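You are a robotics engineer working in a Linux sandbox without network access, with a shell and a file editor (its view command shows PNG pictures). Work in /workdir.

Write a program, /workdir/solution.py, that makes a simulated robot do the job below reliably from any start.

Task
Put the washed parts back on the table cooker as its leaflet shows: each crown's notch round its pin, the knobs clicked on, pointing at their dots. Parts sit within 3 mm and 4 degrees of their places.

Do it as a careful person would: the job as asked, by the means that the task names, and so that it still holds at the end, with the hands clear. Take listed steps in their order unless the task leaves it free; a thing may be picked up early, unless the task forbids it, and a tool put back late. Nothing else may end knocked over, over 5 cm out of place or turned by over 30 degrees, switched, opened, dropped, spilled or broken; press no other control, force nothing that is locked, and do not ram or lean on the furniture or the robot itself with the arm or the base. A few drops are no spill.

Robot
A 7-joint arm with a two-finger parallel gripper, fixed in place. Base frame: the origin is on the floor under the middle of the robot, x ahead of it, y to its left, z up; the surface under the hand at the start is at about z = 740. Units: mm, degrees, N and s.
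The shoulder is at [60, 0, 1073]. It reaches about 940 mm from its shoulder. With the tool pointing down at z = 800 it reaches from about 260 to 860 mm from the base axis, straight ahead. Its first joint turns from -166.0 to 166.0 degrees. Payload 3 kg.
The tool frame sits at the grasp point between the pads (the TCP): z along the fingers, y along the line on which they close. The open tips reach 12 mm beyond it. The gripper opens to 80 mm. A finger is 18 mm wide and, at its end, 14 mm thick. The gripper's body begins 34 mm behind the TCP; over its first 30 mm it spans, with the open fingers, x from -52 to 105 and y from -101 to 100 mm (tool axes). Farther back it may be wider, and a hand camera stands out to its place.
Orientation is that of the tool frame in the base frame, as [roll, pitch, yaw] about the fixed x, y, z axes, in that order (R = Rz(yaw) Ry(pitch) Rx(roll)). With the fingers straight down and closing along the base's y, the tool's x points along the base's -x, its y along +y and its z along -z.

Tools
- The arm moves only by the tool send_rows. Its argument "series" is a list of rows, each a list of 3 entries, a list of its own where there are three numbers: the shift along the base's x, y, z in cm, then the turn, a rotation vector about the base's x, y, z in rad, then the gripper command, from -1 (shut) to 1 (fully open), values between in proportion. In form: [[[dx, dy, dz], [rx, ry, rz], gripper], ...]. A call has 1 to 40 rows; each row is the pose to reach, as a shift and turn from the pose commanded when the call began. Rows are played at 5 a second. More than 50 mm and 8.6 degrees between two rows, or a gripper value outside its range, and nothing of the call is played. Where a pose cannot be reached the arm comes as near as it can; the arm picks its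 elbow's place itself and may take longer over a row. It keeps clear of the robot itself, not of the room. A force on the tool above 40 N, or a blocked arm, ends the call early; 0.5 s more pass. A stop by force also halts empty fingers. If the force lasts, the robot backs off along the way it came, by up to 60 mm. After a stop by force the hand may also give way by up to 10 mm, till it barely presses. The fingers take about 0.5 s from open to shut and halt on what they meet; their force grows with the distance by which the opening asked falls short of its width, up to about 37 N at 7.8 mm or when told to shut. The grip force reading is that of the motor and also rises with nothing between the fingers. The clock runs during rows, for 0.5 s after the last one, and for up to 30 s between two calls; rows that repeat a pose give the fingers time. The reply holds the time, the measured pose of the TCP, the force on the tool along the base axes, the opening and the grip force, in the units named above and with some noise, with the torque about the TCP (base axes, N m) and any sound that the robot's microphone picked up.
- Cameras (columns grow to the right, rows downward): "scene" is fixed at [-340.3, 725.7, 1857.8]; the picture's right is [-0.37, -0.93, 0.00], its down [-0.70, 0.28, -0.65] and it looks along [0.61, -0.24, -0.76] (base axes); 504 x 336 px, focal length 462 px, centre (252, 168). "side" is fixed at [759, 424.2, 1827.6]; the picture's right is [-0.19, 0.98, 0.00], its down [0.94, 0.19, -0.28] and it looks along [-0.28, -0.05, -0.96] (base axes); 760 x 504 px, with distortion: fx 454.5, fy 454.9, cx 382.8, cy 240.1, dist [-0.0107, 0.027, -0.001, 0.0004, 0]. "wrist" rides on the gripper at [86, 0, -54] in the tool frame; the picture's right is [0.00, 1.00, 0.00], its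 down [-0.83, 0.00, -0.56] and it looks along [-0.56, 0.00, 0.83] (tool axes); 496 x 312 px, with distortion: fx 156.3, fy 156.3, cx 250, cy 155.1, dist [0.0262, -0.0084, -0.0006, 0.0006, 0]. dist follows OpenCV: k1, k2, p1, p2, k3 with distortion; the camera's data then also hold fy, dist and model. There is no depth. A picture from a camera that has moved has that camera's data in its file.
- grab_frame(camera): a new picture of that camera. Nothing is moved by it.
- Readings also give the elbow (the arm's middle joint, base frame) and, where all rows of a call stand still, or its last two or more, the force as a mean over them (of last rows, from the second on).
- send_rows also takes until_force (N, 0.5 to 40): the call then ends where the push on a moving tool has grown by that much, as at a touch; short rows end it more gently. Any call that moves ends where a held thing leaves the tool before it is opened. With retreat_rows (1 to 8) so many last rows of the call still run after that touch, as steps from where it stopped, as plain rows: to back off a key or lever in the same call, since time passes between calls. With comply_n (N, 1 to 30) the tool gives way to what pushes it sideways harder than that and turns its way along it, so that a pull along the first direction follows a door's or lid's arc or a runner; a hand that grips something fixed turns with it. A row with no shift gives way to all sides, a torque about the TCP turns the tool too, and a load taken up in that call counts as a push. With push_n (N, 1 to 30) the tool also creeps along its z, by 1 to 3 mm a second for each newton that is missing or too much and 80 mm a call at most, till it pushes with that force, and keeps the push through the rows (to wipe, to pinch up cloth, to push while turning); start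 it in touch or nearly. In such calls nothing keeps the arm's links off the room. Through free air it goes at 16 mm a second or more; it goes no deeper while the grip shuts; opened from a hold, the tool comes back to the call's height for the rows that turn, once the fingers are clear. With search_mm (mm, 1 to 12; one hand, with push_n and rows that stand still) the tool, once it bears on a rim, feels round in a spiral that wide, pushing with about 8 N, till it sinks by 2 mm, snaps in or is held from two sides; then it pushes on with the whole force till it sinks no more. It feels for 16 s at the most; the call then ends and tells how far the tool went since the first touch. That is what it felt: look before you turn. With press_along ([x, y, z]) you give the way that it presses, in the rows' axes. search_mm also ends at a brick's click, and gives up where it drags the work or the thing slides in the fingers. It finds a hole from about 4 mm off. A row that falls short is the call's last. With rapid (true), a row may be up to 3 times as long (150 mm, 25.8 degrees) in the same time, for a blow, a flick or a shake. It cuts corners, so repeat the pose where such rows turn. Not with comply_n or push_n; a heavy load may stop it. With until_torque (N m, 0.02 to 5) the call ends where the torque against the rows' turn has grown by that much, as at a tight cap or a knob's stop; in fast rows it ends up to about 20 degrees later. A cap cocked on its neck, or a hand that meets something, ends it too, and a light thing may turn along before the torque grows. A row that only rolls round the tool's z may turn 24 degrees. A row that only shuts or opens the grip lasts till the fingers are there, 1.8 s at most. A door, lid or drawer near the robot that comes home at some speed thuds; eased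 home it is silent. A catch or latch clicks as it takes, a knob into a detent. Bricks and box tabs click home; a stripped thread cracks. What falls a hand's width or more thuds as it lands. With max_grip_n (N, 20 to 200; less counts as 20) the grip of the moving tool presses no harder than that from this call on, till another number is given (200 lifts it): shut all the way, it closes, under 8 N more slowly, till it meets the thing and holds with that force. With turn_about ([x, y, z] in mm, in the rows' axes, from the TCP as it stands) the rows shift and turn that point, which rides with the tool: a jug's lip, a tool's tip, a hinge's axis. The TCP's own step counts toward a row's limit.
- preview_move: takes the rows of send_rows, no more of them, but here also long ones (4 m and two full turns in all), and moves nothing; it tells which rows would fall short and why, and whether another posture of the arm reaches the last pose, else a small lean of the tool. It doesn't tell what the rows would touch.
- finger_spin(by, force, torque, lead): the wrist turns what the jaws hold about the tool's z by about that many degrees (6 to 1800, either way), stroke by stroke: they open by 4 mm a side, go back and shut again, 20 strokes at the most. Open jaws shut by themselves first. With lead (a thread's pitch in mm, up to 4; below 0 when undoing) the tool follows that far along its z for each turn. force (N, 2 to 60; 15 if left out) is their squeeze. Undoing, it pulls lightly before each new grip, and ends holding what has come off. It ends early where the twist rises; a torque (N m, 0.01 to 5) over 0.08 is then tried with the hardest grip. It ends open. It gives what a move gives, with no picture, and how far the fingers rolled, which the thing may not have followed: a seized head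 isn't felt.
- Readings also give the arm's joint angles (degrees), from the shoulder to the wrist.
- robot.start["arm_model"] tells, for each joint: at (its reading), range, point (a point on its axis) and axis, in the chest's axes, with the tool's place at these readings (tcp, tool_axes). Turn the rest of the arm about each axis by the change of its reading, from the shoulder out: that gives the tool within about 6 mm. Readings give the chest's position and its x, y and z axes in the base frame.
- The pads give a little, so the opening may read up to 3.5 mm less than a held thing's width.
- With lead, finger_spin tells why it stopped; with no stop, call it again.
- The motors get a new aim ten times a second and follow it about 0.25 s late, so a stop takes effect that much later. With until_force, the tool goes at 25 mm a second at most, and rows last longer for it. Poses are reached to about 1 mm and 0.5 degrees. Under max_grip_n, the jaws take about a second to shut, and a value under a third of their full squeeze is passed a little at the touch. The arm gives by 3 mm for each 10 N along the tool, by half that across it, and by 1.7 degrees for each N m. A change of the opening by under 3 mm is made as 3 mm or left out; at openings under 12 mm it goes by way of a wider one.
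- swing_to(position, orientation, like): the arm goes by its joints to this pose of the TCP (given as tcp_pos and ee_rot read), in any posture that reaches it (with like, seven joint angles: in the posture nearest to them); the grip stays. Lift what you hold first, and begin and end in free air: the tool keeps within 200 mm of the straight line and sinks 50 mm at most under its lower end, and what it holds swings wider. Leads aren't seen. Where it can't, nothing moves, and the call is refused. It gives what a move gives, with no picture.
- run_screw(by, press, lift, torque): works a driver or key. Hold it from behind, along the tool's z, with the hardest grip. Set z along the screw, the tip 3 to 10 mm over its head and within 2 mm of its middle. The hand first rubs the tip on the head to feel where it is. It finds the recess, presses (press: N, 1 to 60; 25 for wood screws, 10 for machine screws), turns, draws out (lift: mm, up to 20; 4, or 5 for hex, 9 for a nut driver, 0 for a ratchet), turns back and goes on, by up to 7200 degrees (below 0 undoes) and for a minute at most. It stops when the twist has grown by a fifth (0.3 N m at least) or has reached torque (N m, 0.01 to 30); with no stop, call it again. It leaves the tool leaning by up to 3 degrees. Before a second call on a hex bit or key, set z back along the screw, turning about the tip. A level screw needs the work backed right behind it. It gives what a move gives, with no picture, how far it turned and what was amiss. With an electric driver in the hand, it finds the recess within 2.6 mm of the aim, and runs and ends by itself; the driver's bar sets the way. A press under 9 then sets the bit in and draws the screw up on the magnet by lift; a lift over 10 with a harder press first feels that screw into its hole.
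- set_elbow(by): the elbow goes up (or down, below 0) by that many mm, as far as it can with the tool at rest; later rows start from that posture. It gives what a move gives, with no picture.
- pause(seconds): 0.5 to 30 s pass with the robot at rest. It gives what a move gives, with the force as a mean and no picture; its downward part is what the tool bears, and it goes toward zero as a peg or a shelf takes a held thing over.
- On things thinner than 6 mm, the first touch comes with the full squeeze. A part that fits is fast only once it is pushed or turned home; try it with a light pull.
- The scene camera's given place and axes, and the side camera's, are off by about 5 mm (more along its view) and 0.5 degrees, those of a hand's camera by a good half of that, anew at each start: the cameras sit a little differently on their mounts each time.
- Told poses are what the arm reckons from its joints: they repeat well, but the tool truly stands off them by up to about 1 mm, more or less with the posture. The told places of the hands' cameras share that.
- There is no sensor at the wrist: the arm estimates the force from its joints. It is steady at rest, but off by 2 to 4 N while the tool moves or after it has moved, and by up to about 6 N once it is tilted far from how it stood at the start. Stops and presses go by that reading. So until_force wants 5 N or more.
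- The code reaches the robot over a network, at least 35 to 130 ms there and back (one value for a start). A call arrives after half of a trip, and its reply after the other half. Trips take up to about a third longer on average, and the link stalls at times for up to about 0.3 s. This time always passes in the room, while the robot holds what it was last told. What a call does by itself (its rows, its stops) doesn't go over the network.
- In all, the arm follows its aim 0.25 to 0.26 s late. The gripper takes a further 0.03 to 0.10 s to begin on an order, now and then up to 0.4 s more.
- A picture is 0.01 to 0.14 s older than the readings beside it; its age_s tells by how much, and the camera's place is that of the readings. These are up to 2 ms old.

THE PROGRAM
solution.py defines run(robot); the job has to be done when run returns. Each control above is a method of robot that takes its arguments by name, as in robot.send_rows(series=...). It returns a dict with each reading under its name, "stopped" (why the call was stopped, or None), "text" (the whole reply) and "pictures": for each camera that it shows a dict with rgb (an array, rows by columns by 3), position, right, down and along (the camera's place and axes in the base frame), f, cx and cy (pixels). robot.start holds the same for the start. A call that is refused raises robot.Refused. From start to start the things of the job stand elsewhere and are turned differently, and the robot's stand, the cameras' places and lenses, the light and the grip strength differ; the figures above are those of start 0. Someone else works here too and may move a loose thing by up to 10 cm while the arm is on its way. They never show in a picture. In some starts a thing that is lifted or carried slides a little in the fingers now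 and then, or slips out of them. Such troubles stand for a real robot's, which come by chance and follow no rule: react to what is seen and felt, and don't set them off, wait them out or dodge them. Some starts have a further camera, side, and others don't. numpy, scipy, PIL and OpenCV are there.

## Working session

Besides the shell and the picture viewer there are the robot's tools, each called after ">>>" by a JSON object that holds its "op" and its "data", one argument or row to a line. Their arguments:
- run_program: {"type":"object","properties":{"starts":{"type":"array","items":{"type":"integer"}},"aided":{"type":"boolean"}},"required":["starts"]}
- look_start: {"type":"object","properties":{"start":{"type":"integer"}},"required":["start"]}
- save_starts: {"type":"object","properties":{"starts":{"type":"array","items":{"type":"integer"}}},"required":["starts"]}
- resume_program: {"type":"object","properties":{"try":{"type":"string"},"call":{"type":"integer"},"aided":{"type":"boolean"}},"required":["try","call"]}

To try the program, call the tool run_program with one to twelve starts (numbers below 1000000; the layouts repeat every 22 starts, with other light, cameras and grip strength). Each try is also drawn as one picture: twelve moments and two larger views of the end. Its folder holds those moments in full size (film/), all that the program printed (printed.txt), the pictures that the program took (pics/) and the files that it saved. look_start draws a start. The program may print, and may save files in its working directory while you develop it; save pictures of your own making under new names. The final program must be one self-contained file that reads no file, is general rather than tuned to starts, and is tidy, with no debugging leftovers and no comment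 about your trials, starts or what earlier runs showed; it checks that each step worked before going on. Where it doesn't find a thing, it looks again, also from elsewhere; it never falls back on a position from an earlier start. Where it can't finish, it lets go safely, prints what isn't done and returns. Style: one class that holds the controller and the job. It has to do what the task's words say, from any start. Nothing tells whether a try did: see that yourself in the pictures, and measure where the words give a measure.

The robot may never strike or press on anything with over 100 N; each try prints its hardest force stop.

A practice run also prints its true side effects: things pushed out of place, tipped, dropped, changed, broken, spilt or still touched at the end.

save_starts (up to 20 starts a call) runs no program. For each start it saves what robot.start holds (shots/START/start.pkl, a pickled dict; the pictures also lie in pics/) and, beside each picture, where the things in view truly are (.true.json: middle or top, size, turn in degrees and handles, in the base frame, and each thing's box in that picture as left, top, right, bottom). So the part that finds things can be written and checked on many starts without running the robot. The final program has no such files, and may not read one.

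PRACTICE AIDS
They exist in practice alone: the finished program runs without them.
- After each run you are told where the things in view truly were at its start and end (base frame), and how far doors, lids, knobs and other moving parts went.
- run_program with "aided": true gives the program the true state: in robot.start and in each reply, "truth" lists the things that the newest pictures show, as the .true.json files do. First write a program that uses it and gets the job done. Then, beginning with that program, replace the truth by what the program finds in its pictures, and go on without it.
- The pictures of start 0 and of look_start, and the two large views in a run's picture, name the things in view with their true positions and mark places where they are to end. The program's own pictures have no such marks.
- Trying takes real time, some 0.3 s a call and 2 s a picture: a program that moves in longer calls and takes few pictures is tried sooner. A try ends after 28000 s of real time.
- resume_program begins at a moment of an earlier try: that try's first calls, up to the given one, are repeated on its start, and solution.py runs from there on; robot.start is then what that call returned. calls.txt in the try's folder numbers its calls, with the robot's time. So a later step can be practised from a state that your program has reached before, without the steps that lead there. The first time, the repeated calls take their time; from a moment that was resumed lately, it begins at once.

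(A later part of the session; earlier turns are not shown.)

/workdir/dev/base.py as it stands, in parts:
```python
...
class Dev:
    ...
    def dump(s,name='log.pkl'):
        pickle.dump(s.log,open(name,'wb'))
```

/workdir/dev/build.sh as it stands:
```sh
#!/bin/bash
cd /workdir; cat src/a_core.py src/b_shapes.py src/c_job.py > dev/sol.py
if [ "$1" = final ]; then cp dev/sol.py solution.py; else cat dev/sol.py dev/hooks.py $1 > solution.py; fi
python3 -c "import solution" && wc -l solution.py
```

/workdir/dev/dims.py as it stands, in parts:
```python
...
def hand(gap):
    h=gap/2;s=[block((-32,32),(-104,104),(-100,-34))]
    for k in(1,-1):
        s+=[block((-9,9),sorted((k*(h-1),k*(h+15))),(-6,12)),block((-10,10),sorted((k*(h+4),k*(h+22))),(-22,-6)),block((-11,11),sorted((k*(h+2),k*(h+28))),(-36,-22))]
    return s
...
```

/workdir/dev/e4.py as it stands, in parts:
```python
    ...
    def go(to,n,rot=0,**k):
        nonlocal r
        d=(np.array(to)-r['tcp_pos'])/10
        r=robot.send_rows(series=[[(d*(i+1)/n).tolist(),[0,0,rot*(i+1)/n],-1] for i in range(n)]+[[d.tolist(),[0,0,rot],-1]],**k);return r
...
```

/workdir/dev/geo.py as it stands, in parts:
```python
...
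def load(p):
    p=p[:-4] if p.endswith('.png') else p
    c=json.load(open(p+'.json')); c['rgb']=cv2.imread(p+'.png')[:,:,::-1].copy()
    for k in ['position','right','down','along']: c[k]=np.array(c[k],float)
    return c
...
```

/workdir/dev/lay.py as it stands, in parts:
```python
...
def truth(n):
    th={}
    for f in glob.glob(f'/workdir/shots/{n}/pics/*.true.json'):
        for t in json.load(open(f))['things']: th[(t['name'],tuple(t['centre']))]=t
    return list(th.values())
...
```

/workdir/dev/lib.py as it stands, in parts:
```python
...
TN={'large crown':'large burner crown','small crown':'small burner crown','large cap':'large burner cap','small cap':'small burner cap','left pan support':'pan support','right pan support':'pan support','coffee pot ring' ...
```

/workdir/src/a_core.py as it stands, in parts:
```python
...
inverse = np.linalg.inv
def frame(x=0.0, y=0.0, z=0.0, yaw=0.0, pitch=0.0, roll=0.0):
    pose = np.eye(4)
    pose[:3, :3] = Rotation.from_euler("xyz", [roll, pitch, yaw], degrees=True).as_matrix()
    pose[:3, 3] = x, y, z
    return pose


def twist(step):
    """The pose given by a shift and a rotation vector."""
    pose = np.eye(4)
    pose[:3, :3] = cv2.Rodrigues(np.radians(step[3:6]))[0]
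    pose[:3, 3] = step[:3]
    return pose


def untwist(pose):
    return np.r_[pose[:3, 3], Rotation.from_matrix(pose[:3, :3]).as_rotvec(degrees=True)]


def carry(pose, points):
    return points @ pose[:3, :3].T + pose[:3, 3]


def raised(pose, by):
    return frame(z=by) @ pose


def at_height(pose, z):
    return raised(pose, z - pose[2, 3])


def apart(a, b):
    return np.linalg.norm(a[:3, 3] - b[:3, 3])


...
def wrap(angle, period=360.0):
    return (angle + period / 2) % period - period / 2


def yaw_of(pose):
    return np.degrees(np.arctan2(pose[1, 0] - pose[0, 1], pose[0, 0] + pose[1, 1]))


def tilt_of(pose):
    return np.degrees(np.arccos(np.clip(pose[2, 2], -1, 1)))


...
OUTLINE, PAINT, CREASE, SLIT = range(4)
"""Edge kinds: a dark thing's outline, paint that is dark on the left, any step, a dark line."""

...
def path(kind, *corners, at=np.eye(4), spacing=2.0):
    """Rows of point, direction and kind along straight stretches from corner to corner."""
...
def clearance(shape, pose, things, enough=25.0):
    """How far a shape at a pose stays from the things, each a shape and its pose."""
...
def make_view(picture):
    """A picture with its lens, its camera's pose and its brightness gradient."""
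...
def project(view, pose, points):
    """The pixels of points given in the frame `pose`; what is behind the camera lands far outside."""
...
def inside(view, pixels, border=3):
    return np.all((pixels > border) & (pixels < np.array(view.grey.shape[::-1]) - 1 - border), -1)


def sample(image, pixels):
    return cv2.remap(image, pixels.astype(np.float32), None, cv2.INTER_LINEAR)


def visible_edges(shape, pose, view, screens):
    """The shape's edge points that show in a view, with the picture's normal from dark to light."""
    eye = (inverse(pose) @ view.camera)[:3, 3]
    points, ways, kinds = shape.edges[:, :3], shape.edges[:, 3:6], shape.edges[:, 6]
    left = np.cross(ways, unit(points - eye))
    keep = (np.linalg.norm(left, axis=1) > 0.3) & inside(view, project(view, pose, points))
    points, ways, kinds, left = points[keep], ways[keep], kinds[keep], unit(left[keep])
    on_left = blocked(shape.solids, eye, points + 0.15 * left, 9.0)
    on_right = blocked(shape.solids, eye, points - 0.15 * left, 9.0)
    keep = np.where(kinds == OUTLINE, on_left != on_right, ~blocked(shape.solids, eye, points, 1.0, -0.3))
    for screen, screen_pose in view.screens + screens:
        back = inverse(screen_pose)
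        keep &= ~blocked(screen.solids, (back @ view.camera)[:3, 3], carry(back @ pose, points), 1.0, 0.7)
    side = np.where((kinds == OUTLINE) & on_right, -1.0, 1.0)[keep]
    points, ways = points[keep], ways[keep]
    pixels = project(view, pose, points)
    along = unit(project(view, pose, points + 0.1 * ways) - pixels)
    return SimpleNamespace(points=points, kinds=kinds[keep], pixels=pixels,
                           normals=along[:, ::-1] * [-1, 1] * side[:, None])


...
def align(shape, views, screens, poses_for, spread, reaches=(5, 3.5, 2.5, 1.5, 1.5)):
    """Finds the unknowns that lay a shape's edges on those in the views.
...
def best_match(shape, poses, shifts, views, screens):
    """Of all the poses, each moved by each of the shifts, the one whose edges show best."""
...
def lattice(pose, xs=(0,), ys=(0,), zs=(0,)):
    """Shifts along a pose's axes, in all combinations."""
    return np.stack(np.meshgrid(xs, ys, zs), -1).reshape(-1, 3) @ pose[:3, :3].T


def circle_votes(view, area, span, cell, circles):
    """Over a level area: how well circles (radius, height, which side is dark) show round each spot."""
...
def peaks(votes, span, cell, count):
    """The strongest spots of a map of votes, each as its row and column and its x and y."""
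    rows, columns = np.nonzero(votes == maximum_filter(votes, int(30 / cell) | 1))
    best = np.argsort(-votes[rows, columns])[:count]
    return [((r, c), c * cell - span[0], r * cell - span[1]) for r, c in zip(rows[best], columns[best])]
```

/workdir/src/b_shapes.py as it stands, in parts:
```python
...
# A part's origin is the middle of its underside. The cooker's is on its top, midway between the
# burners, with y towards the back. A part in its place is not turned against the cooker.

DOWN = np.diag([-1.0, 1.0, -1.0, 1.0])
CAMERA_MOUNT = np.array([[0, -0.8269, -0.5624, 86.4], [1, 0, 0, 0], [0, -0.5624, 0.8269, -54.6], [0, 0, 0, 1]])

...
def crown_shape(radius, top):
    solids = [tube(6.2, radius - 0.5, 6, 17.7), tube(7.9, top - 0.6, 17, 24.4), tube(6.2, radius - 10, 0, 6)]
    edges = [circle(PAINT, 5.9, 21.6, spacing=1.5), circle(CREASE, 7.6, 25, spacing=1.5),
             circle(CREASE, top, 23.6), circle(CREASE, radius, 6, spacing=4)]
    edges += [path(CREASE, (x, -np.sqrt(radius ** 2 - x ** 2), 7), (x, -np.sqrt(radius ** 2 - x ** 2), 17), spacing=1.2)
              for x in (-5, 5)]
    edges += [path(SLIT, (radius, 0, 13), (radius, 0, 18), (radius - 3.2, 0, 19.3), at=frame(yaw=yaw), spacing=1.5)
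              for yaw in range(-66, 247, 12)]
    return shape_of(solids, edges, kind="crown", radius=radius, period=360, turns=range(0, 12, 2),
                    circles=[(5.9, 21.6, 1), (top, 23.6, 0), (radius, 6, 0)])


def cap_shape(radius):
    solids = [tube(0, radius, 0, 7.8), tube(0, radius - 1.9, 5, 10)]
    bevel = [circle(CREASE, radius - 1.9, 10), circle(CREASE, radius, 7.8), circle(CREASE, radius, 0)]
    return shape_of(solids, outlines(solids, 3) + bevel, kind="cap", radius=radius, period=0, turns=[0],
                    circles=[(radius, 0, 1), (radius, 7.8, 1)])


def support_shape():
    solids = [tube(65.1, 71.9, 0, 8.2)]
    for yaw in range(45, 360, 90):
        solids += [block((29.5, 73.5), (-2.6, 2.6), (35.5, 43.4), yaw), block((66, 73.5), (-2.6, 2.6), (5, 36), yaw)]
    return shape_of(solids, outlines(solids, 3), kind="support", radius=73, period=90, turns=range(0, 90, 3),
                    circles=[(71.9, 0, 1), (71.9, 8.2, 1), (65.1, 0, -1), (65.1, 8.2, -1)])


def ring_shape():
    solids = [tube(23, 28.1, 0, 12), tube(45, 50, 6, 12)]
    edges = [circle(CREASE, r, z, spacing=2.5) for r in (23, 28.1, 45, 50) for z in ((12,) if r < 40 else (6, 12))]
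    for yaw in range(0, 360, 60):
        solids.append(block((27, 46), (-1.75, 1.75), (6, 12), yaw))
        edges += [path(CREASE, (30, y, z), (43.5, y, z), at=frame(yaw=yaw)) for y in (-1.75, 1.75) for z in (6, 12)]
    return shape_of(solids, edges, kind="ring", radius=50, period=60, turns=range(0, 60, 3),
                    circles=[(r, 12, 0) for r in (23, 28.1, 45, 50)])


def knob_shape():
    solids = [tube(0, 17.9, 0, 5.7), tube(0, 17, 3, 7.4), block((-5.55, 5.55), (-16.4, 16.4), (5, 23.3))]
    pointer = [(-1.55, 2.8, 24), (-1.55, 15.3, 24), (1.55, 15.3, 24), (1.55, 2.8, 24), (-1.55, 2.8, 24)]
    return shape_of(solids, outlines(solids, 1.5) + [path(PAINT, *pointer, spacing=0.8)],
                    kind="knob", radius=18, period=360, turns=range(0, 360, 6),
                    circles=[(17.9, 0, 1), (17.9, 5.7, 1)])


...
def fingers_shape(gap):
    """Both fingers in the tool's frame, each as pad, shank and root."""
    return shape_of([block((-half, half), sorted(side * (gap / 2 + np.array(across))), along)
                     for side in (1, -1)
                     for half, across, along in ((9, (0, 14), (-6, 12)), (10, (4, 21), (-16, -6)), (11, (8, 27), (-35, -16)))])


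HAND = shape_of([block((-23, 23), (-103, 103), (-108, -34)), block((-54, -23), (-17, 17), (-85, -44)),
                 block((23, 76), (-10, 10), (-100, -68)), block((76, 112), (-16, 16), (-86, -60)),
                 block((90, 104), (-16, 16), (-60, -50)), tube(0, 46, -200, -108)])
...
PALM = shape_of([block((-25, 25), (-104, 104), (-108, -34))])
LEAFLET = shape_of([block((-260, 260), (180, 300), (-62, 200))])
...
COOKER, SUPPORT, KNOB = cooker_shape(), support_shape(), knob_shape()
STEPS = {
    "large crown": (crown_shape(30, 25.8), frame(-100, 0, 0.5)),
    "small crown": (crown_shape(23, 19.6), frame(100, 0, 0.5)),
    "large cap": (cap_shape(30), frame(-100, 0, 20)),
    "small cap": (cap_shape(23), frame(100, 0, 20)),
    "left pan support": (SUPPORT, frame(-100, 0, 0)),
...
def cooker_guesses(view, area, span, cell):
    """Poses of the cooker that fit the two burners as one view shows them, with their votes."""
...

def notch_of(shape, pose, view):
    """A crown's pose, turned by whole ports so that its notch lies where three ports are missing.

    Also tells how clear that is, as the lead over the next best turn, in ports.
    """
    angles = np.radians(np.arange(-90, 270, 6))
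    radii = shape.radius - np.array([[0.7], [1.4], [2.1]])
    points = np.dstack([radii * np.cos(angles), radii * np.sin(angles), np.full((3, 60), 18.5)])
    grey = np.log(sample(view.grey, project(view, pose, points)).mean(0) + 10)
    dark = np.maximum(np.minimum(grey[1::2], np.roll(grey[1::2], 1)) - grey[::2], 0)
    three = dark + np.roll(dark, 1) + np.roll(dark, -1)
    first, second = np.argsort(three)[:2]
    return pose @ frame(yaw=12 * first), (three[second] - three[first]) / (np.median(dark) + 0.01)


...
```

```bash
cd /workdir; cp -r src src_v1; python3 - <<'E'
import re
a=open('src/a_core.py').read()
a=a.replace('''    keep = (np.linalg.norm(left, axis=1) > 0.3) & inside(view, project(view, pose, points))
''','''    keep = (np.linalg.norm(left, axis=1) > 0.3) & inside(view, project(view, pose, points))
    keep &= (kinds != SLIT) | (np.linalg.norm(eye) < 180)
''')
a=a.replace('''"""Edge kinds: a dark thing's outline, paint that is dark on the left, any step, a dark line."""''',
'''"""Edge kinds: a dark thing's outline, paint that is dark on the left, any step, a fine dark line."""''')
open('src/a_core.py','w').write(a)
b=open('src/b_shapes.py').read()
b=b.replace('''                    circles=[(5.9, 21.6, 1), (top, 23.6, 0), (radius, 6, 0)])''','''                    circles=[(5.9, 21.6, 1), (top, 23.6, 0), (radius, 6, 0)], give=(0.2, 0, 4, 0, 1, 2))''')
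b=b.replace('''circles=[(radius, 0, 1), (radius, 7.8, 1)])''','''circles=[(radius, 0, 1), (radius, 7.8, 1)], give=(0, 0, 4, 0, 0, 0))''')
b=b.replace('''(65.1, 0, -1), (65.1, 8.2, -1)])''','''(65.1, 0, -1), (65.1, 8.2, -1)], give=(2, 0, 4, 0, 8, 0))''')
b=b.replace('''for r in (23, 28.1, 45, 50)])''','''for r in (23, 28.1, 45, 50)], give=(1, 0, 4, 0, 6, 1))''')
b=b.replace('''circles=[(17.9, 0, 1), (17.9, 5.7, 1)])''','''circles=[(17.9, 0, 1), (17.9, 5.7, 1)], give=(0.2, 0, 4, 0, 1, 0))''')
b=b.replace('''# burners, with y towards the back. A part in its place is not turned against the cooker.
''','''# burners, with y towards the back. A part in its place is not turned against the cooker.
# Of a part, `period` is the turn after which it looks the same (0: any), `turns` are those tried
# in a picture, `circles` are what it is found by, and `give` is how it may move between the pads.
''')
b=b[:b.index('def notch_of')]+'''def notch_of(shape, pose, views):
    """A crown's pose, turned by whole ports so that its notch lies where three ports are missing.

    Also tells how clear that is, as the lead over the next best turn, in ports.
    """
    angles = np.radians(np.arange(-90, 270, 6))
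    radii = shape.radius - np.array([[0.7], [1.4], [2.1]])
    points = np.dstack([radii * np.cos(angles), radii * np.sin(angles), np.full((3, 60), 18.5)])
    dark = 0
    for view in views:
        grey = np.log(sample(view.grey, project(view, pose, points)).mean(0) + 10)
        dark += np.maximum(np.minimum(grey[1::2], np.roll(grey[1::2], 1)) - grey[::2], 0)
    three = dark + np.roll(dark, 1) + np.roll(dark, -1)
    first, second = np.argsort(three)[:2]
    return pose @ frame(yaw=12 * first), (three[second] - three[first]) / (np.median(dark) + 0.01)


def grasps_of(shape, firm):
    """Ways to hold a part: the tool in its frame, the width held, the opening and a cost.

    Firm ones are deep, and take a knob across its bar, which lines the pointer up with the pads.
    The others only serve to lay a part where it can be taken firmly.
    """
    def grasp(at, z, heading, lean, width, play, cost):
        tool = at @ frame(0, 0, z + min(0.13 * abs(lean), 3), heading, -lean) @ DOWN
        return SimpleNamespace(tool=tool, width=width, opening=min(width + play, 80), cost=cost + (lean / 12) ** 2)

    middle, around, leans = np.eye(4), range(0, 360, 15), (0, 10, -10, 20, -20)
    if shape.kind == "crown":
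        ways = [(middle, 21, heading, lean, 2 * shape.radius, 16, abs(wrap(heading - 90)) / 60)
                for heading in around if abs(wrap(heading, 180)) > 25 for lean in leans]
    elif shape.kind == "cap":
        ways = [(middle, 13, heading, lean, 2 * shape.radius, 16, 0) for heading in around for lean in leans]
    elif shape.kind == "support":
        ways = [(frame(yaw=arm) @ frame(out), 44, heading, lean, 6, 24, (heading == 0) + (out - 40) / 4)
                for arm in range(45, 360, 90) for out in (40, 55, 68)[:1 if firm else 3]
                for heading in (0, 180) for lean in (*leans, 30, -30, 40, -40)]
    elif shape.kind == "ring":
        ways = [(frame(yaw=spoke) @ frame(36.5), 14, heading, lean, 27, 15, 0)
                for spoke in range(0, 360, 60) for heading in (90, 270) for lean in leans]
    else:
        ways = [(middle, 21.5, heading, lean, 11.5, 18, 0) for heading in (90, 270) for lean in leans]
        if not firm:
            ways += [(middle, 22, heading, lean, 33, 18, 1) for heading in (0, 180) for lean in leans]
            ways += [(middle, 13, heading, lean, 36, 14, 2) for heading in around for lean in leans]
    rises = (0,) if firm else (0, 3, 9) if shape.kind == "knob" else (0, 3)
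    return [grasp(at, z + rise, heading, lean, width, play, cost + rise)
            for at, z, heading, lean, width, play, cost in ways for rise in rises if rise < 9 or z > 20]
'''
open('src/b_shapes.py','w').write(b)
E
cat > src/c_job.py <<'E'


# ---------------------------------------------------------------- the job

TABLE = 740.0
SURE = {"cooker": 0.4, "crown": 0.4, "cap": 0.5, "support": 0.45, "ring": 0.5, "knob": 0.55}
"""The share of its edges that a thing has to show to count as seen."""
LYING, LOOSE = (5, 5, 0, 0, 0, 5), (4, 4, 4, 5, 5, 5)
"""How far a fit may shift and turn a thing that lies flat, and one that may lie askew."""
EASY, POSSIBLE = 14, 45
"""The cost up to which a plan is taken as it is, and that up to which it is taken at all."""
PROBES = ((0, 0), (0, 0), (2, 0), (-1, 1.7), (-1, -1.7), (1, 1.7), (-2, 0), (1, -1.7))
"""Where round its place a part is lowered, one after the other, until it sits."""


class CookerJob:
    """Moves the arm, keeps track of the cooker and its parts, and fits them one by one.

    A step that goes wrong raises RuntimeError; the job then frees the hand and tries it anew.
    """

    def __init__(self, robot):
        self.robot = robot
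        self.reading = robot.start
        self.shoulder = np.add(robot.start["chest position"], robot.start["arm_model"]["point"][1])
        self.aim = self.measured()
        self.drift = np.eye(4)
        self.mount_error = np.eye(4)
        self.opening = 80.0
        self.cooker = frame(z=TABLE + COOKER.height)
        self.cooker_known = False
        self.poses = {}
        self.homes = {}
        self.seated = []
        self.held = None
        self.mishaps = []

    # ------------------------------------------------------------ moving

    def measured(self):
        return frame(*self.reading["tcp_pos"], *self.reading["ee_rot"][::-1])

    @property
    def tool(self):
        """The commanded pose, shifted to agree with the poses that come with the pictures."""
        return self.drift @ self.aim

    @property
    def table(self):
        return raised(self.cooker, -COOKER.height)

    @property
    def safe_height(self):
        return self.cooker[2, 3] + 85

    def on_table(self, pose):
        return frame(*pose[:2, 3], self.table[2, 3], yaw_of(pose))

    def bearing(self, pose):
        x, y = pose[:2, 3] - self.shoulder[:2]
        return np.degrees(np.arctan2(y, x))

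    def heading(self, tool):
        """Where the hand camera faces, counted so that it runs on through the last joint's range."""
        middle = self.bearing(tool) + 45
        return middle + wrap(yaw_of(tool @ DOWN) - middle)

    def strain(self, tool):
        """A cost that rises near the ends of the arm's reach and of its last joint's range."""
        wrist = carry(tool, np.array([0, 0, -207.0])) - self.shoulder
        axial = wrist @ tool[:3, 2]
        stretch = np.hypot(axial, np.sqrt(wrist @ wrist - axial ** 2) - 88)
        wound = abs(self.heading(tool) - self.bearing(tool) - 45)
        if stretch > 708 or wound > 152:
            return np.inf
        return (max(stretch - 665, 0) / 18) ** 2 + (max(wound - 120, 0) / 20) ** 2

    def way(self, start, end, step, load):
        """Tool poses on the way, such that the frame `load` in the tool's goes straight and tilts evenly."""
        first, last = (untwist(tool @ load @ frame(yaw=-yaw_of(tool @ load))) for tool in (start, end))
        yaw, turn = yaw_of(start @ load), self.heading(end) - self.heading(start)
        turn += wrap(yaw_of(end @ load) - yaw - turn)
        angle = abs(turn) + np.linalg.norm((last - first)[3:])
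        length = np.linalg.norm((last - first)[:3]) + np.radians(angle) * np.linalg.norm(load[:3, 3])
        shares = np.linspace(0, 1, int(max(length / step, angle / 8)) + 2)[1:]
        return [twist(first + (last - first) * s) @ frame(yaw=yaw + turn * s) @ inverse(load) for s in shares]

    def play(self, poses, **options):
        """Sends poses as rows and returns why the arm stopped early, if it did."""
        for first in range(0, len(poses), 40):
            start, rows = self.tool, []
            for pose in poses[first:first + 40]:
                turn = Rotation.from_matrix(pose[:3, :3] @ start[:3, :3].T).as_rotvec()
                rows.append([((pose - start)[:3, 3] / 10).tolist(), turn.tolist(), self.opening / 40 - 1])
            self.reading = self.robot.send_rows(series=rows, **options)
            self.aim = inverse(self.drift) @ pose
            error = untwist(inverse(self.aim) @ self.measured())
            astray = self.reading["stopped"] or np.abs(error).max() > 2.5
            self.aim = self.measured() if astray else self.aim @ twist(0.25 * error)
            if self.held and abs(self.reading["finger_gap"] - self.held.gap) > 3.5:
                raise RuntimeError("it slipped in the fingers")
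            if self.reading["stopped"]:
                return self.reading["stopped"]
        return None

    def rows_to(self, goals, step):
        poses = [self.tool]
        for goal in goals:
            poses += self.way(poses[-1], goal, step, self.held.pose if self.held else DOWN) + [goal]
        return poses[1:]

    def move(self, *goals, step=40.0):
        """Goes through free air from goal to goal."""
        stop = self.play(self.rows_to(goals, step))
        if stop or apart(self.tool, goals[-1]) > 6:
            raise RuntimeError(f"the arm didn't arrive ({stop or 'out of reach'})")

    def feel(self, goal, force, step=3.0):
        """Goes slowly towards a goal and tells whether it touched something on the way."""
        return bool(self.play(self.rows_to([goal], step), until_force=force))

    def travel(self, goal):
        """Takes the empty hand up, across above all that stands on the table, and to a high goal."""
        self.move(at_height(self.tool, max(self.tool[2, 3], self.safe_height)), goal)

    def grip(self, opening):
        self.opening = float(opening)
        self.play([self.tool] * 2)
        return self.reading["finger_gap"]

    # ------------------------------------------------------------ seeing

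    def look(self):
        view = make_view(self.robot.grab_frame(camera="wrist")["pictures"]["wrist"])
        view.tool = view.camera @ inverse(CAMERA_MOUNT)
        view.camera = view.camera @ self.mount_error
        view.screens = [(fingers_shape(round(self.reading["finger_gap"]) - 1), view.tool), (PALM, view.tool)]
        self.drift = frame(*(view.tool[:3, 3] - self.reading["tcp_pos"]))
        return view

    def look_at(self, spot, away, turn=0.0, lean=0.0):
        """Looks at a spot from `away` mm, leaning further outwards where the reach asks for it."""
        self.opening = 80.0
        for lean in np.arange(lean, 51, 5):
            tool = frame(*spot[:3, 3], self.bearing(spot), -lean) @ frame(z=away, yaw=turn) @ DOWN
            tool = at_height(tool, max(tool[2, 3], self.safe_height + max(lean - 25, 0) * 2))
            if self.strain(tool) < 3:
                self.travel(tool)
                return self.look()
        raise RuntimeError("a spot is too far off to be looked at")

    def look_down_on(self, pose, earlier):
        """Looks from close by and straight above, and from another side than the earlier views."""
        def cost(tool):
            swing = abs(self.heading(tool) - self.heading(self.tool)) / 150
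            same = sum(abs(wrap(self.heading(tool) - self.heading(view.tool))) < 70 for view in earlier)
            return swing + 4 * same + self.strain(tool) + self.outreach(tool) + self.crowding(tool, 80, self.things())

        tool = min((frame(*pose[:3, 3], heading) @ frame(71, 0, 78) @ DOWN for heading in range(0, 360, 20)), key=cost)
        self.travel(at_height(tool, max(tool[2, 3], self.safe_height)))
        self.feel(tool, 10, step=5)
        return self.look()

    def things(self, but=None):
        """The cooker and the parts whose poses are known, each as its shape and pose."""
        poses = {**self.poses, **{name: self.cooker @ STEPS[name][1] for name in self.seated}}
        return [(COOKER, self.cooker)] + [(STEPS[name][0], pose) for name, pose in poses.items() if name != but]

    def fit(self, shape, pose, views, screens, spread, axes=None):
        """The pose near a given one that fits the views best, and the share of edges that agree."""
        axes = pose if axes is None else axes
        offset = inverse(axes) @ pose
        step, agreement = align(shape, views, screens, lambda x: [axes @ twist(x) @ offset] * len(views), spread)
        fewest = 0.4 * sum(len(visible_edges(shape, pose, view, []).points) for view in views)
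        return axes @ twist(step) @ offset, agreement.sum() / max(len(agreement), fewest, 30)

    def examine(self, shape, pose, views, screens, askew=False):
        """Fits a part of which only the rough place is known."""
        for steps in np.array([(-4, -2, 0, 2, 4), (-1.2, -0.6, 0, 0.6, 1.2)]):
            turned = [pose @ frame(yaw=yaw) for yaw in shape.turns]
            pose = best_match(shape, turned, lattice(pose, steps, steps), views, screens)
            if askew:
                tilted = [pose @ frame(pitch=pitch, roll=roll) for pitch in 6 * steps for roll in 6 * steps]
                pose = best_match(shape, tilted, lattice(pose, steps, steps, 1.5 * steps), views, screens)
            pose, score = self.fit(shape, pose, views, screens, LOOSE if askew else LYING)
        return pose, score

    def spot(self, name, views, area, span):
        """The best match for a part on a level area, leaving out what is known to be something else."""
        shape, others = STEPS[name][0], self.things(but=name)
        votes = [circle_votes(view, area, span, 2, shape.circles) for view in views]
        found = []
        for cell, x, y in peaks(np.max(votes, axis=0), span, 2, 12):
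            pose = area @ frame(x, y)
            if (len(found) < 4 and all(apart(pose, other) > 15 for _, other in others)
                    and clearance(shape, pose, others + [(LEAFLET, self.cooker)]) > -2.5):
                view = views[np.argmax([each[cell] for each in votes])]
                found.append(self.examine(shape, pose, [view], others))
                if found[-1][1] > SURE[shape.kind] + 0.15:
                    break
        return max(found, key=lambda match: match[1], default=(None, 0))

    def spot_askew(self, name, views, area, span):
        """The best match for a part that may lie on top of something, or lean on it."""
        shape, others = STEPS[name][0], self.things(but=name)
        heights = np.r_[0:19:6, COOKER.height + np.arange(0, 50, 6)]
        votes = np.array([sum(circle_votes(view, raised(area, z), span, 3, shape.circles) for view in views)
                          for z in heights])
        found = []
        for cell, x, y in peaks(votes.max(0), span, 3, 14):
            pose = area @ frame(x, y, heights[votes.argmax(0)[cell]])
            if len(found) < 6 and clearance(shape, pose, others + [(LEAFLET, self.cooker)]) > -12:
                pose, score = self.examine(shape, pose, views, others, askew=True)
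                found.append((pose, score * (clearance(shape, pose, others) > -3)))
        return max(found, key=lambda match: match[1], default=(None, 0))

    def find_cooker(self):
        """Tries what the cameras take for the cooker; failing that, looks round with the hand."""
        area, span = frame(300, 0, self.cooker[2, 3]), (700, 1000)
        views = [make_view(picture) for picture in self.robot.start["pictures"].values()]
        for bearing in (0, 40, -40, 80, -80):
            guesses = [guess for view in views for guess in cooker_guesses(view, area, span, 4)]
            for pose, _ in sorted(guesses, key=lambda guess: -guess[1])[:3]:
                if np.linalg.norm(pose[:3, 3] - self.shoulder) < 1000 and self.confirm_cooker(pose):
                    return self.calibrate()
            views = [self.look_at(frame(yaw=bearing) @ frame(550, 0, TABLE), 330),
                     make_view(self.robot.grab_frame(camera="scene")["pictures"]["scene"])]
        raise RuntimeError("it wasn't found")

    def confirm_cooker(self, guess):
        view = self.look_at(guess, 240)
        near = cooker_guesses(view, guess, (260, 260), 2)[0][0]
        matches = [self.fit(COOKER, pose, [view], self.fitted_on(pose), (5, 5, 3, 0, 0, 2))
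                   for pose in (near, near @ frame(yaw=180), guess)]
        pose, score = max(matches, key=lambda match: match[1])
        if score > SURE["cooker"]:
            self.cooker = frame(*pose[:2, 3], guess[2, 3], yaw_of(pose))
        return score > SURE["cooker"]

    def fitted_on(self, cooker):
        return [(STEPS[name][0], cooker @ STEPS[name][1]) for name in self.seated]

    def calibrate(self):
        """Measures the cooker's pose and the camera's seat on the hand together, from all round."""
        views = [self.look_at(self.cooker @ frame(0, -45), away, turn, lean)
                 for away, turn, lean in ((130, -85, 0), (110, 0, 25), (170, 85, 0), (120, 165, 0), (100, 0, -15))]

        def poses_for(x):
            return [view.camera @ inverse(view.camera @ twist(x[:6])) @ self.cooker @ twist(x[6:]) for view in views]

        x, agreement = align(COOKER, views, self.fitted_on(self.cooker), poses_for,
                             (4, 4, 4, 1, 1, 1, 5, 5, 1, 0, 0, 2), (8, 6, 4, 3, 2, 1.5, 1.5))
        if agreement.mean() < SURE["cooker"]:
            raise RuntimeError("the views of it don't agree")
        self.mount_error = self.mount_error @ twist(x[:6])
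        self.cooker = self.cooker @ twist(x[6:])
        self.cooker_known = True

    def survey(self, turn=0):
        """Looks over the table round the cooker for all parts that are still to be fitted."""
        views = [self.look_at(self.table @ frame(x, y), 270, turn) for x, y in ((320, -120), (0, -230), (-320, -120))]
        self.poses = {}
        for name in sorted(STEPS, key=lambda name: -STEPS[name][0].radius):
            if name not in self.seated:
                pose, score = self.spot(name, views, self.table @ frame(0, -30), (560, 360))
                if score > 0.8 * SURE[STEPS[name][0].kind]:
                    self.poses[name] = pose

    def study_crown(self, shape, pose, screens, views, spread):
        """Adds views from above until a crown's notch is clear; gives its pose and the fit's score."""
        above = []
        for _ in range(3):
            above.append(self.look_down_on(pose, above))
            pose = self.examine(shape, pose, above, screens)[0]
            pose, score = self.fit(shape, pose, views + above, screens, spread)
            pose, lead = notch_of(shape, pose, above)
            if lead > 0.6:
                break
        return pose, score * (lead > 0.25)

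    def measure(self, name, near, turn):
        """The pose of a part that lies flat on the table near a spot, and the fit's score."""
        shape, others = STEPS[name][0], self.things(but=name)
        views = [self.look_at(near, 140, turn)]
        pose, score = self.spot(name, views, near, (200, 200))
        if score > 0.8 * SURE[shape.kind]:
            if shape.kind == "crown":
                return self.study_crown(shape, pose, others, [], LYING)
            if apart(pose, near) > 30 or score < SURE[shape.kind] + 0.1:
                return self.examine(shape, pose, views + [self.look_at(pose, 120, turn + 60)], others)
        return pose, score

    def rummage(self, name, near, turn):
        """The pose of a part that lies anyhow near a spot, and the fit's score."""
        shape = STEPS[name][0]
        views = [self.look_at(near, 230, turn + side) for side in (-40, 100)]
        pose, score = self.spot_askew(name, views, near, (180, 180))
        if score > 0.6 * SURE[shape.kind]:
            views = [self.look_at(pose, 110, turn + side) for side in (100, 30, -40)]
            return self.examine(shape, pose, views, self.things(but=name), askew=True)
        return pose, score

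    def locate(self, name):
        """Finds a loose part: where it was last seen or lost, else on the cooker or anywhere round it."""
        sure = SURE[STEPS[name][0].kind]
        for turn, x in ((0, 0), (30, 0), (-30, -130), (15, 130), (-15, 0)):
            near = self.on_table(self.poses.pop(name, self.cooker @ frame(x, -80)))
            for method in (self.measure, self.rummage):
                pose, score = method(name, near, turn)
                if score > sure:
                    self.poses[name] = pose
                    return method == self.measure
            self.survey(turn)
        raise RuntimeError("it wasn't found")

    # ------------------------------------------------------------ planning

    def crowding(self, tool, opening, things):
        """A cost that rises as the hand or its open fingers come near to things or to the table."""
        cost = 0
        for shape, wanted, scale, spare in ((HAND, 16, 4.5, 0), (fingers_shape(round(opening)), 7, 2.5, 6)):
            over_table = carry(tool, shape.wire)[:, 2].min() - self.table[2, 3]
            cost += (max(wanted - min(clearance(shape, tool, things), over_table + spare), 0) / scale) ** 3
        return cost

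    def outreach(self, tool):
        """A cost for reaching sideways past the parts, and for a grasp like one that went wrong."""
        here = inverse(self.cooker)
        edge = max(np.abs(carry(here @ pose, shape.wire)[:, 0]).max() for shape, pose in self.things())
        beyond = max(np.abs(carry(here @ tool, HAND.wire)[:, 0]).max() - edge, 0)
        alike = sum(apart(tool, other) < 30 and np.linalg.norm(untwist(inverse(other) @ tool)[3:]) < 25
                    for other in self.mishaps)
        return (beyond / 30) ** 2 + 5 * alike

    def plan(self, name, start, ends, firm):
        """The cheapest grasp that suits both a pose of the part and one of the poses it may go to."""
        things = self.things(but=name) + [(LEAFLET, self.cooker)]
        options = []
        for grasp in grasps_of(STEPS[name][0], firm):
            pick = start @ grasp.tool
            for end in ends if self.strain(pick) < np.inf else ():
                put = end @ grasp.tool
                swing = abs(self.heading(put) - self.heading(pick)) / 150
                options.append((grasp.cost + self.strain(pick) + self.strain(put) + swing, grasp, pick, put, end))
        best, at_pick = SimpleNamespace(cost=POSSIBLE, grasp=None, end=None), {}
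        for cost, grasp, pick, put, end in sorted(options, key=lambda option: option[0]):
            if cost < best.cost and id(grasp) not in at_pick:
                at_pick[id(grasp)] = self.outreach(pick) + self.crowding(pick, grasp.opening, things)
            cost += at_pick.get(id(grasp), 0)
            if cost < best.cost:
                cost += self.crowding(put, grasp.opening, things)
            if cost < best.cost:
                high = [at_height(tool, self.safe_height) for tool in (pick, put)]
                cost += max(map(self.strain, self.way(*high, 60, inverse(grasp.tool)))) / 4
            if cost < best.cost:
                best = SimpleNamespace(cost=cost, grasp=grasp, end=end)
        return best

    def plan_fitting(self, name, start):
        shape, place = STEPS[name]
        ends = [self.cooker @ place @ frame(yaw=yaw) for yaw in range(0, 360, shape.period or 45)]
        return self.plan(name, start, ends, firm=True)

    def plan_laying(self, name):
        """A plan to lay a part on the table, here or where it first lay, so that it is easy to fit."""
        shape, start, others = STEPS[name][0], self.poses[name], self.things(but=name)
        best = SimpleNamespace(cost=POSSIBLE, grasp=None)
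        for base in (start, self.homes.get(name, start)):
            for x, y in ((0, 0), (0, -25), (-25, 0), (25, 0), (-40, -40), (40, -40), (0, -70)):
                spot = frame(*base[:2, 3], self.table[2, 3], yaw_of(self.cooker)) @ frame(x, y)
                if best.cost > EASY and clearance(shape, spot, others) > 10:
                    rests = [spot @ frame(yaw=yaw) for yaw in range(0, shape.period or 1, 30)]
                    rests = [rest for rest in rests if self.plan_fitting(name, rest).cost < 0.6 * EASY]
                    rests = [rest @ frame(yaw=yaw) for rest in rests for yaw in range(0, 360, shape.period or 45)]
                    best = min(best, self.plan(name, start, rests, firm=False), key=lambda plan: plan.cost)
        return best

    # ------------------------------------------------------------ handling a part

    def pick(self, name, grasp):
        """Takes a part, with a look on the way down and one at how it then sits in the fingers."""
        shape, others, pose = STEPS[name][0], self.things(but=name), self.poses[name]
        self.opening = grasp.opening
        above = pose @ frame(z=40) @ grasp.tool
        self.travel(at_height(above, max(above[2, 3], self.safe_height)))
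        bumped = self.feel(above, 10, step=5)
        pose, score = self.fit(shape, pose, [self.look()], others, LYING)
        if score < 0.75 * SURE[shape.kind] and not bumped:
            raise RuntimeError("it isn't where it was")
        goal = pose @ grasp.tool
        bumped = bumped or self.feel(raised(goal, 8), 10, step=5) or self.feel(goal, 8, step=2)
        if bumped and self.tool[2, 3] > goal[2, 3] + 2.5:
            raise RuntimeError("the hand touched something on the way down")
        if abs(self.grip(0) - grasp.width) > 4:
            raise RuntimeError("the fingers didn't shut on it as they should")
        view = self.look()
        seen, score = self.fit(shape, pose, [view], others, LYING)
        in_hand = inverse(view.tool) @ (seen if score > 0.75 * SURE[shape.kind] else pose)
        if shape is KNOB:
            in_hand[:3, :3] = grasp.tool[:3, :3].T
        del self.poses[name]
        self.held = SimpleNamespace(name=name, shape=shape, grasp=grasp, pose=in_hand, gap=self.reading["finger_gap"])

    def holding_at(self, pose):
        """The tool pose that puts the held part at a pose."""
        return pose @ inverse(self.held.pose)

    def bring(self, goal):
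        """Carries the held part to a tool pose, as low as what stands between allows."""
        held, things = self.held, self.things()
        margins = ((held.shape, held.pose, 11 + 0.2 * held.shape.radius), (HAND, np.eye(4), 6),
                   (fingers_shape(round(held.gap)), np.eye(4), 6))
        for z in np.arange(max(self.tool[2, 3] + 6, goal[2, 3]), self.safe_height + 70, 5):
            start, end = at_height(self.tool, z), at_height(goal, z)
            if all(clearance(shape, tool @ offset, things, margin) >= margin
                   for tool in self.way(start, end, 25, held.pose) for shape, offset, margin in margins):
                break
        self.move(start, end, goal, step=30)

    def check_hold(self, view):
        """Measures where the part sits in the fingers now, in case it has slid or swung there."""
        held = self.held
        axes = frame(*view.tool[:3, 3], yaw_of(view.tool @ DOWN))
        before, swing = view.tool @ held.pose, 4 * held.shape.give[4]
        swung = [axes @ frame(pitch=pitch) @ inverse(axes) @ before for pitch in np.arange(-swing, swing + 1, 2)]
        match = best_match(held.shape, swung, lattice(axes, zs=np.arange(-12, 7)), [view], [])
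        match, score = self.fit(held.shape, match, [view], [], held.shape.give, axes)
        moved = np.linalg.norm(carry(match, held.shape.wire) - carry(before, held.shape.wire), axis=1).max()
        if moved > 1.5 and score > self.fit(held.shape, before, [view], [], np.zeros(6))[1] + 0.05:
            held.pose = inverse(view.tool) @ match

    def check_cooker(self, view):
        """The cooker's pose as seen in the same picture as the held part."""
        screens = self.things()[1:] + [(self.held.shape, view.tool @ self.held.pose)]
        pose, score = self.fit(COOKER, self.cooker, [view], screens, (1, 1, 0, 0, 0, 0.2))
        if score < 0.6 * SURE["cooker"] or apart(pose, self.cooker) > 4:
            self.cooker_known = False
            raise RuntimeError("the cooker isn't where it was")
        return pose

    def misfit(self, name, pose):
        """How far a part is from its place: sideways, upwards, in tilt and in turn."""
        shape, place = STEPS[name]
        off = inverse(self.cooker @ place) @ pose
        turn = abs(wrap(yaw_of(off), shape.period)) if shape.period else 0.0
        return np.array([np.hypot(*off[:2, 3]), off[2, 3], tilt_of(off), turn])

    def find_hole(self, target):
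        """Lets the held part feel round for its hole or spindle, and then sets it straight."""
        self.play([self.tool] * 2, push_n=8, search_mm=4, press_along=[0, 0, -1])
        self.move(self.holding_at(frame(*(self.tool @ self.held.pose)[:3, 3] + [0, 0, 0.4], yaw_of(target))))

    def click_on(self):
        """Presses the held knob home; if no click is heard, a light pull tells whether it is fast."""
        self.feel(raised(self.tool, -14), 25, step=2)
        return "snap" in str(self.reading.get("heard")) or self.feel(raised(self.tool, 5), 6, step=1)

    def seat(self, name, end):
        """Lowers the held part onto its place until it sits there, and lets go."""
        held, place = self.held, inverse(self.cooker) @ end
        searches = held.shape.kind in ("crown", "knob")
        entry = 22 if held.shape is KNOB else 15
        self.bring(raised(self.holding_at(end), entry + 10))
        for x, y in PROBES[:3 if searches else None]:
            view = self.look()
            self.check_hold(view)
            target = self.check_cooker(view) @ frame(x, y) @ place
            goal = self.holding_at(target)
            self.move(raised(goal, entry - 4), step=10)
            self.feel(raised(goal, -7), 8)
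            if searches and self.tool[2, 3] - goal[2, 3] > 2.2:
                self.find_hole(target)
            self.check_hold(self.look())
            misfit = self.misfit(name, self.tool @ held.pose)
            if held.shape is KNOB:
                if np.all(misfit < (4, 7, 6, 2.5)) and self.click_on():
                    return self.let_go()
            elif np.all(misfit < (4, 2, 4, 2.5)):
                return self.let_go()
            self.move(raised(self.tool, 10), raised(goal, entry + 10), step=10)
        raise RuntimeError("it wouldn't sit in its place")

    def lay(self, rest):
        """Sets the held part down on the table and lets go."""
        goal = self.holding_at(rest)
        self.bring(raised(goal, 12 if apart(goal, self.tool) > 60 else 8))
        self.feel(raised(goal, -12), 8, step=2)
        name = self.held.name
        self.let_go()
        self.poses[name] = rest

    def let_go(self):
        held, self.held = self.held, None
        self.poses[held.name] = self.tool @ held.pose
        self.grip(max(held.grasp.opening - 3, held.gap + 10))
        self.move(raised(self.tool, 45), step=15)

    def check_place(self, name):
        """Looks from two sides at a part that was let go."""
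        shape, others, pose = STEPS[name][0], self.things(but=name), self.poses[name]
        views = [self.look()]
        if shape.kind == "crown":
            pose, score = self.study_crown(shape, pose, others, views, LOOSE)
        else:
            turn = self.heading(self.tool) - self.bearing(self.tool)
            views.append(self.look_at(pose, 110, turn + (90 if turn < 45 else -90)))
            pose, score = self.fit(shape, pose, views, others, LOOSE)
        self.poses[name] = pose
        if score < 0.75 * SURE[shape.kind] or np.any(self.misfit(name, pose) > (2.8, 2.5, 6, 3.5)):
            raise RuntimeError("it doesn't sit as it should")

    def free_hand(self):
        """Lays what is still held where it first lay, opens the fingers and goes up."""
        held, self.held = self.held, None
        if held and self.grip(0) > 2:
            self.held, held.gap = held, self.reading["finger_gap"]
            self.lay(held.origin)
        elif held:
            self.poses[held.name] = self.on_table(self.tool)
        elif self.reading["finger_gap"] > 2:
            self.grip(min(max(self.opening, self.reading["finger_gap"] + 12), 80))
        self.travel(at_height(self.tool, max(self.tool[2, 3], self.safe_height)))
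        self.grip(80)

    # ------------------------------------------------------------ the steps

    def take(self, name, plan):
        if plan.grasp is None:
            raise RuntimeError("it can't be reached")
        start = self.poses[name]
        try:
            self.pick(name, plan.grasp)
        except RuntimeError:
            self.mishaps.append(start @ plan.grasp.tool)
            raise
        flat = start[2, 3] < self.table[2, 3] + 1
        self.held.origin = start if flat else plan.end

    def fit_part(self, name):
        if not self.cooker_known:
            self.find_cooker()
        flat = self.locate(name)
        if flat:
            self.homes.setdefault(name, self.poses[name])
            plan = self.plan_fitting(name, self.poses[name])
        if not flat or plan.cost > EASY:
            laying = self.plan_laying(name)
            if not flat or laying.cost < plan.cost:
                self.take(name, laying)
                self.lay(laying.end)
                if not self.locate(name):
                    raise RuntimeError("it doesn't lie flat")
                plan = self.plan_fitting(name, self.poses[name])
        self.take(name, plan)
        self.seat(name, plan.end)
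        if STEPS[name][0] is not KNOB:
            self.check_place(name)
        del self.poses[name]
        self.seated.append(name)

    def prepare(self):
        self.find_cooker()
        self.survey()
        for left, right in (("left pan support", "right pan support"), ("left knob", "right knob")):
            if left in self.poses and right in self.poses:
                self.poses[left], self.poses[right] = sorted(
                    (self.poses[left], self.poses[right]), key=lambda pose: (inverse(self.cooker) @ pose)[0, 3])
        self.homes = dict(self.poses)

    def inspect(self):
        """Looks the finished cooker over and tells which parts aren't in their places."""
        views = [self.look_at(self.cooker @ frame(x, -60), 130, turn) for x, turn in ((70, 120), (0, 30), (-70, -60))]
        amiss = []
        for name in self.seated:
            shape, place = STEPS[name]
            if shape.kind != "crown":
                pose, score = self.fit(shape, self.cooker @ place, views, self.things(but=name), LOOSE)
                if score < 0.6 * SURE[shape.kind] or np.any(self.misfit(name, pose) > (3.5, 3.5, 10, 6)):
                    amiss.append(name)
        return amiss

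    def insist(self, what, step, *arguments, tries=7):
        for _ in range(tries):
            try:
                step(*arguments)
                return True
            except (RuntimeError, self.robot.Refused) as trouble:
                print(f"{what}: {trouble}")
            for _ in range(3):
                with suppress(RuntimeError, self.robot.Refused):
                    self.free_hand()
                    break
        return False

    def run(self):
        amiss = []
        if self.insist("cooker", self.prepare, tries=3) and all(self.insist(name, self.fit_part, name) for name in STEPS):
            with suppress(RuntimeError, self.robot.Refused):
                amiss = self.inspect()
        with suppress(RuntimeError, self.robot.Refused):
            self.travel(at_height(self.tool, self.safe_height + 80))
        missing = [name for name in STEPS if name not in self.seated or name in amiss]
        print("Not done: " + ", ".join(missing) if missing else "All parts are in their places.")


def run(robot):
    CookerJob(robot).run()
E
cat > dev/hooks.py <<'E'


# ---- development hooks
import pickle,time,traceback
np.set_printoptions(suppress=True,precision=2,linewidth=200)
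class Dev(CookerJob):
    def __init__(s,r):
        super().__init__(r);s.log=[];s.fits=[];s.f=open('trace.txt','w');s.name='';s.t0=time.process_time()
    def say(s,*a): print('%5.0f'%s.reading['time_s'],*a,file=s.f,flush=True)
    def play(s,poses,**o):
        try: return super().play(poses,**o)
        finally:
            d=s.reading;r=d['stopped']
            if r or d.get('heard') or (o and s.held): s.say('  play',*o.values(),len(poses),'z %.1f want %.1f'%(s.tool[2,3],poses[-1][2,3]),'gap',d['finger_gap'],d.get('heard') or '',d.get('the tool went since the first touch') or '',(r or '').replace('the force on the tool changed by as much as was asked','TOUCH').split(';')[0][8:90])
    def grip(s,o):
        r=super().grip(o)
        if o==0: s.say('  grip',o,r,s.reading['grip_force'])
        return r
    def look(s):
        g=s.robot.grab_frame;keep={}
        class R:
            def grab_frame(_,**k): keep['o']=g(**k);return keep['o']
        r=s.robot;s.robot=R()
        try: v=super().look()
        finally: s.robot=r
        c=dict(keep['o']['pictures']['wrist']);v.n=len(s.log)
        c.update(truth=keep['o'].get('truth'),gap=s.reading['finger_gap'],tcp=s.reading['tcp_pos'],rot=s.reading['ee_rot'],name=s.name,by=[f.name for f in traceback.extract_stack()[:-1] if f.name in CookerJob.__dict__],
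                 cooker=s.cooker,mount=s.mount_error,poses=dict(s.poses),seated=list(s.seated),held=s.held and s.held.pose,t=s.reading['time_s'],q=s.reading['joint angles'])
        s.log.append(c);return v
    def fit(s,shape,pose,views,screens,spread,axes=None):
        p,sc=super().fit(shape,pose,views,screens,spread,axes);by=traceback.extract_stack()[-2].name
        s.fits.append(dict(kind=shape.kind,r=getattr(shape,'radius',0),pose=p,score=sc,views=[getattr(v,'n',-1) for v in views],by=by))
        if by!='examine': s.say('  fit',by,shape.kind,s.fits[-1]['views'],untwist(inverse(pose)@p).round(1),'%.2f'%sc)
        return p,sc
    def examine(s,shape,pose,views,screens,askew=False):
        p,sc=super().examine(shape,pose,views,screens,askew)
        s.say('  examine',shape.kind,shape.radius,[getattr(v,'n',-1) for v in views],p[:3,3].round(1),'%.1f'%yaw_of(p),'tilt %.0f'%tilt_of(p) if askew else '','%.2f'%sc);return p,sc
    def calibrate(s):
        super().calibrate();s.say('calib',untwist(s.mount_error),s.cooker[:3,3],'%.2f'%yaw_of(s.cooker))
    def check_hold(s,view):
        b=s.held.pose;super().check_hold(view)
        if s.held.pose is not b: s.say('  SLID',untwist(s.held.pose@inverse(b)).round(1))
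    def take(s,name,plan):
        g=plan.grasp
        if g:
            pick=s.poses[name]@g.tool;put=plan.end@g.tool;th=s.things(but=name)
            s.say(' plan %.1f head %.0f -> %.0f tilt %.0f z %.0f w %.0f strain %.1f %.1f out %.1f'%(plan.cost,s.heading(pick)-yaw_of(s.cooker),s.heading(put)-yaw_of(s.cooker),180-tilt_of(pick),g.tool[2,3],g.width,s.strain(pick),s.strain(put),s.outreach(pick)),
              'clear',np.array([clearance(h,t,th) for t in(pick,put) for h in(HAND,fingers_shape(round(g.opening)))]).round(0),'LAY' if plan.end[2,3]<780 else '')
        return super().take(name,plan)
    def misfit(s,name,pose):
        m=super().misfit(name,pose);s.say('  misfit',m.round(1));return m
    def fit_part(s,name,*a):
        s.name=name;s.say('==',name,'cpu %.0f'%(time.process_time()-s.t0))
        try: return super().fit_part(name,*a)
        except Exception as e: s.say('!!',e);raise
    def inspect(s):
        s.name='inspect';s.say('== inspect');return super().inspect()
_notch=notch_of
def notch_of(*a):
    p,l=_notch(*a);DEV.say('  notch %.1f lead %.2f'%(yaw_of(p),l));return p,l
def run(robot):
    global DEV
    d=DEV=Dev(robot)
    try: d.run()
    finally:
        d.say('end cpu %.0f'%(time.process_time()-d.t0))
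        pickle.dump(dict(log=d.log,fits=d.fits,cooker=d.cooker,mount=d.mount_error,poses=d.poses),open('log.pkl','wb'))
E
dev/build.sh
cat > dev/t3.py <<'E'
exec(open('/workdir/dev/lib.py').read())
sys.path.insert(0,'/workdir/dev');from lay import truth
def job_for(n):
    st=pickle.load(open(f'/workdir/shots/{n}/start.pkl','rb'));J=CookerJob(SimpleNamespace(start=st));T=truth(n)
    c=[t for t in T if t['name']=='table cooker'][0];J.cooker=frame(*c['centre'][:2],802,c['yaw'])@frame(0,16.2)
    for name in STEPS:
        c=sorted([t for t in T if t['name']==TN[name]],key=lambda t:carry(inverse(J.cooker),np.array(t['centre']))[0])
        if c: t=c[-1 if 'right' in name else 0];J.poses[name]=frame(*t['centre'][:2],740,t['yaw'])
    return J
if __name__=='__main__':
  for n in range(22):
    J=job_for(n);s='%2d'%n;t0=time.time()
    for name in STEPS:
        if name not in J.poses: s+='  --';continue
        p=J.plan_fitting(name,J.poses[name]);s+=' %4.1f'%p.cost
        if p.cost>EASY:
            l=J.plan_laying(name)
            s+='(L%.1f'%l.cost+(' w%.0f z%.0f d%.0f>%.1f)'%(l.grasp.width,l.grasp.tool[2,3],apart(l.end,J.poses[name]),J.plan_fitting(name,l.end).cost) if l.grasp else ')')
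        del J.poses[name];J.seated.append(name)
    print(s,' %.0fs'%(time.time()-t0),flush=True)
E
python3 dev/t3.py
```

```text
1170 solution.py
 0  1.0  2.8  0.1  0.0  3.9  1.1  0.5 45.0(L6.0 w36 z14 d25>4.6) 45.0(L10.2 w36 z14 d57>4.1)  7s
 1  0.1  3.9  1.2  0.8  0.3 14.8(L18.0 w6 z50 d25>7.2)  1.7 45.0(L4.6 w36 z14 d25>3.3) 40.7(L14.0 w36 z14 d0>5.2)  4sTraceback (most recent call last):
  File "/workdir/dev/t3.py", line 12, in <module>
    J=job_for(n);s='%2d'%n;t0=time.time()
  File "/workdir/dev/t3.py", line 5, in job_for
    c=[t for t in T if t['name']=='table cooker'][0];J.cooker=frame(*c['centre'][:2],802,c['yaw'])@frame(0,16.2)
      ~~~~~~~~~~~~~~~~~~~~~~~~~~~~~~~~~~~~~~~~~~~^^^
IndexError: list index out of range
```

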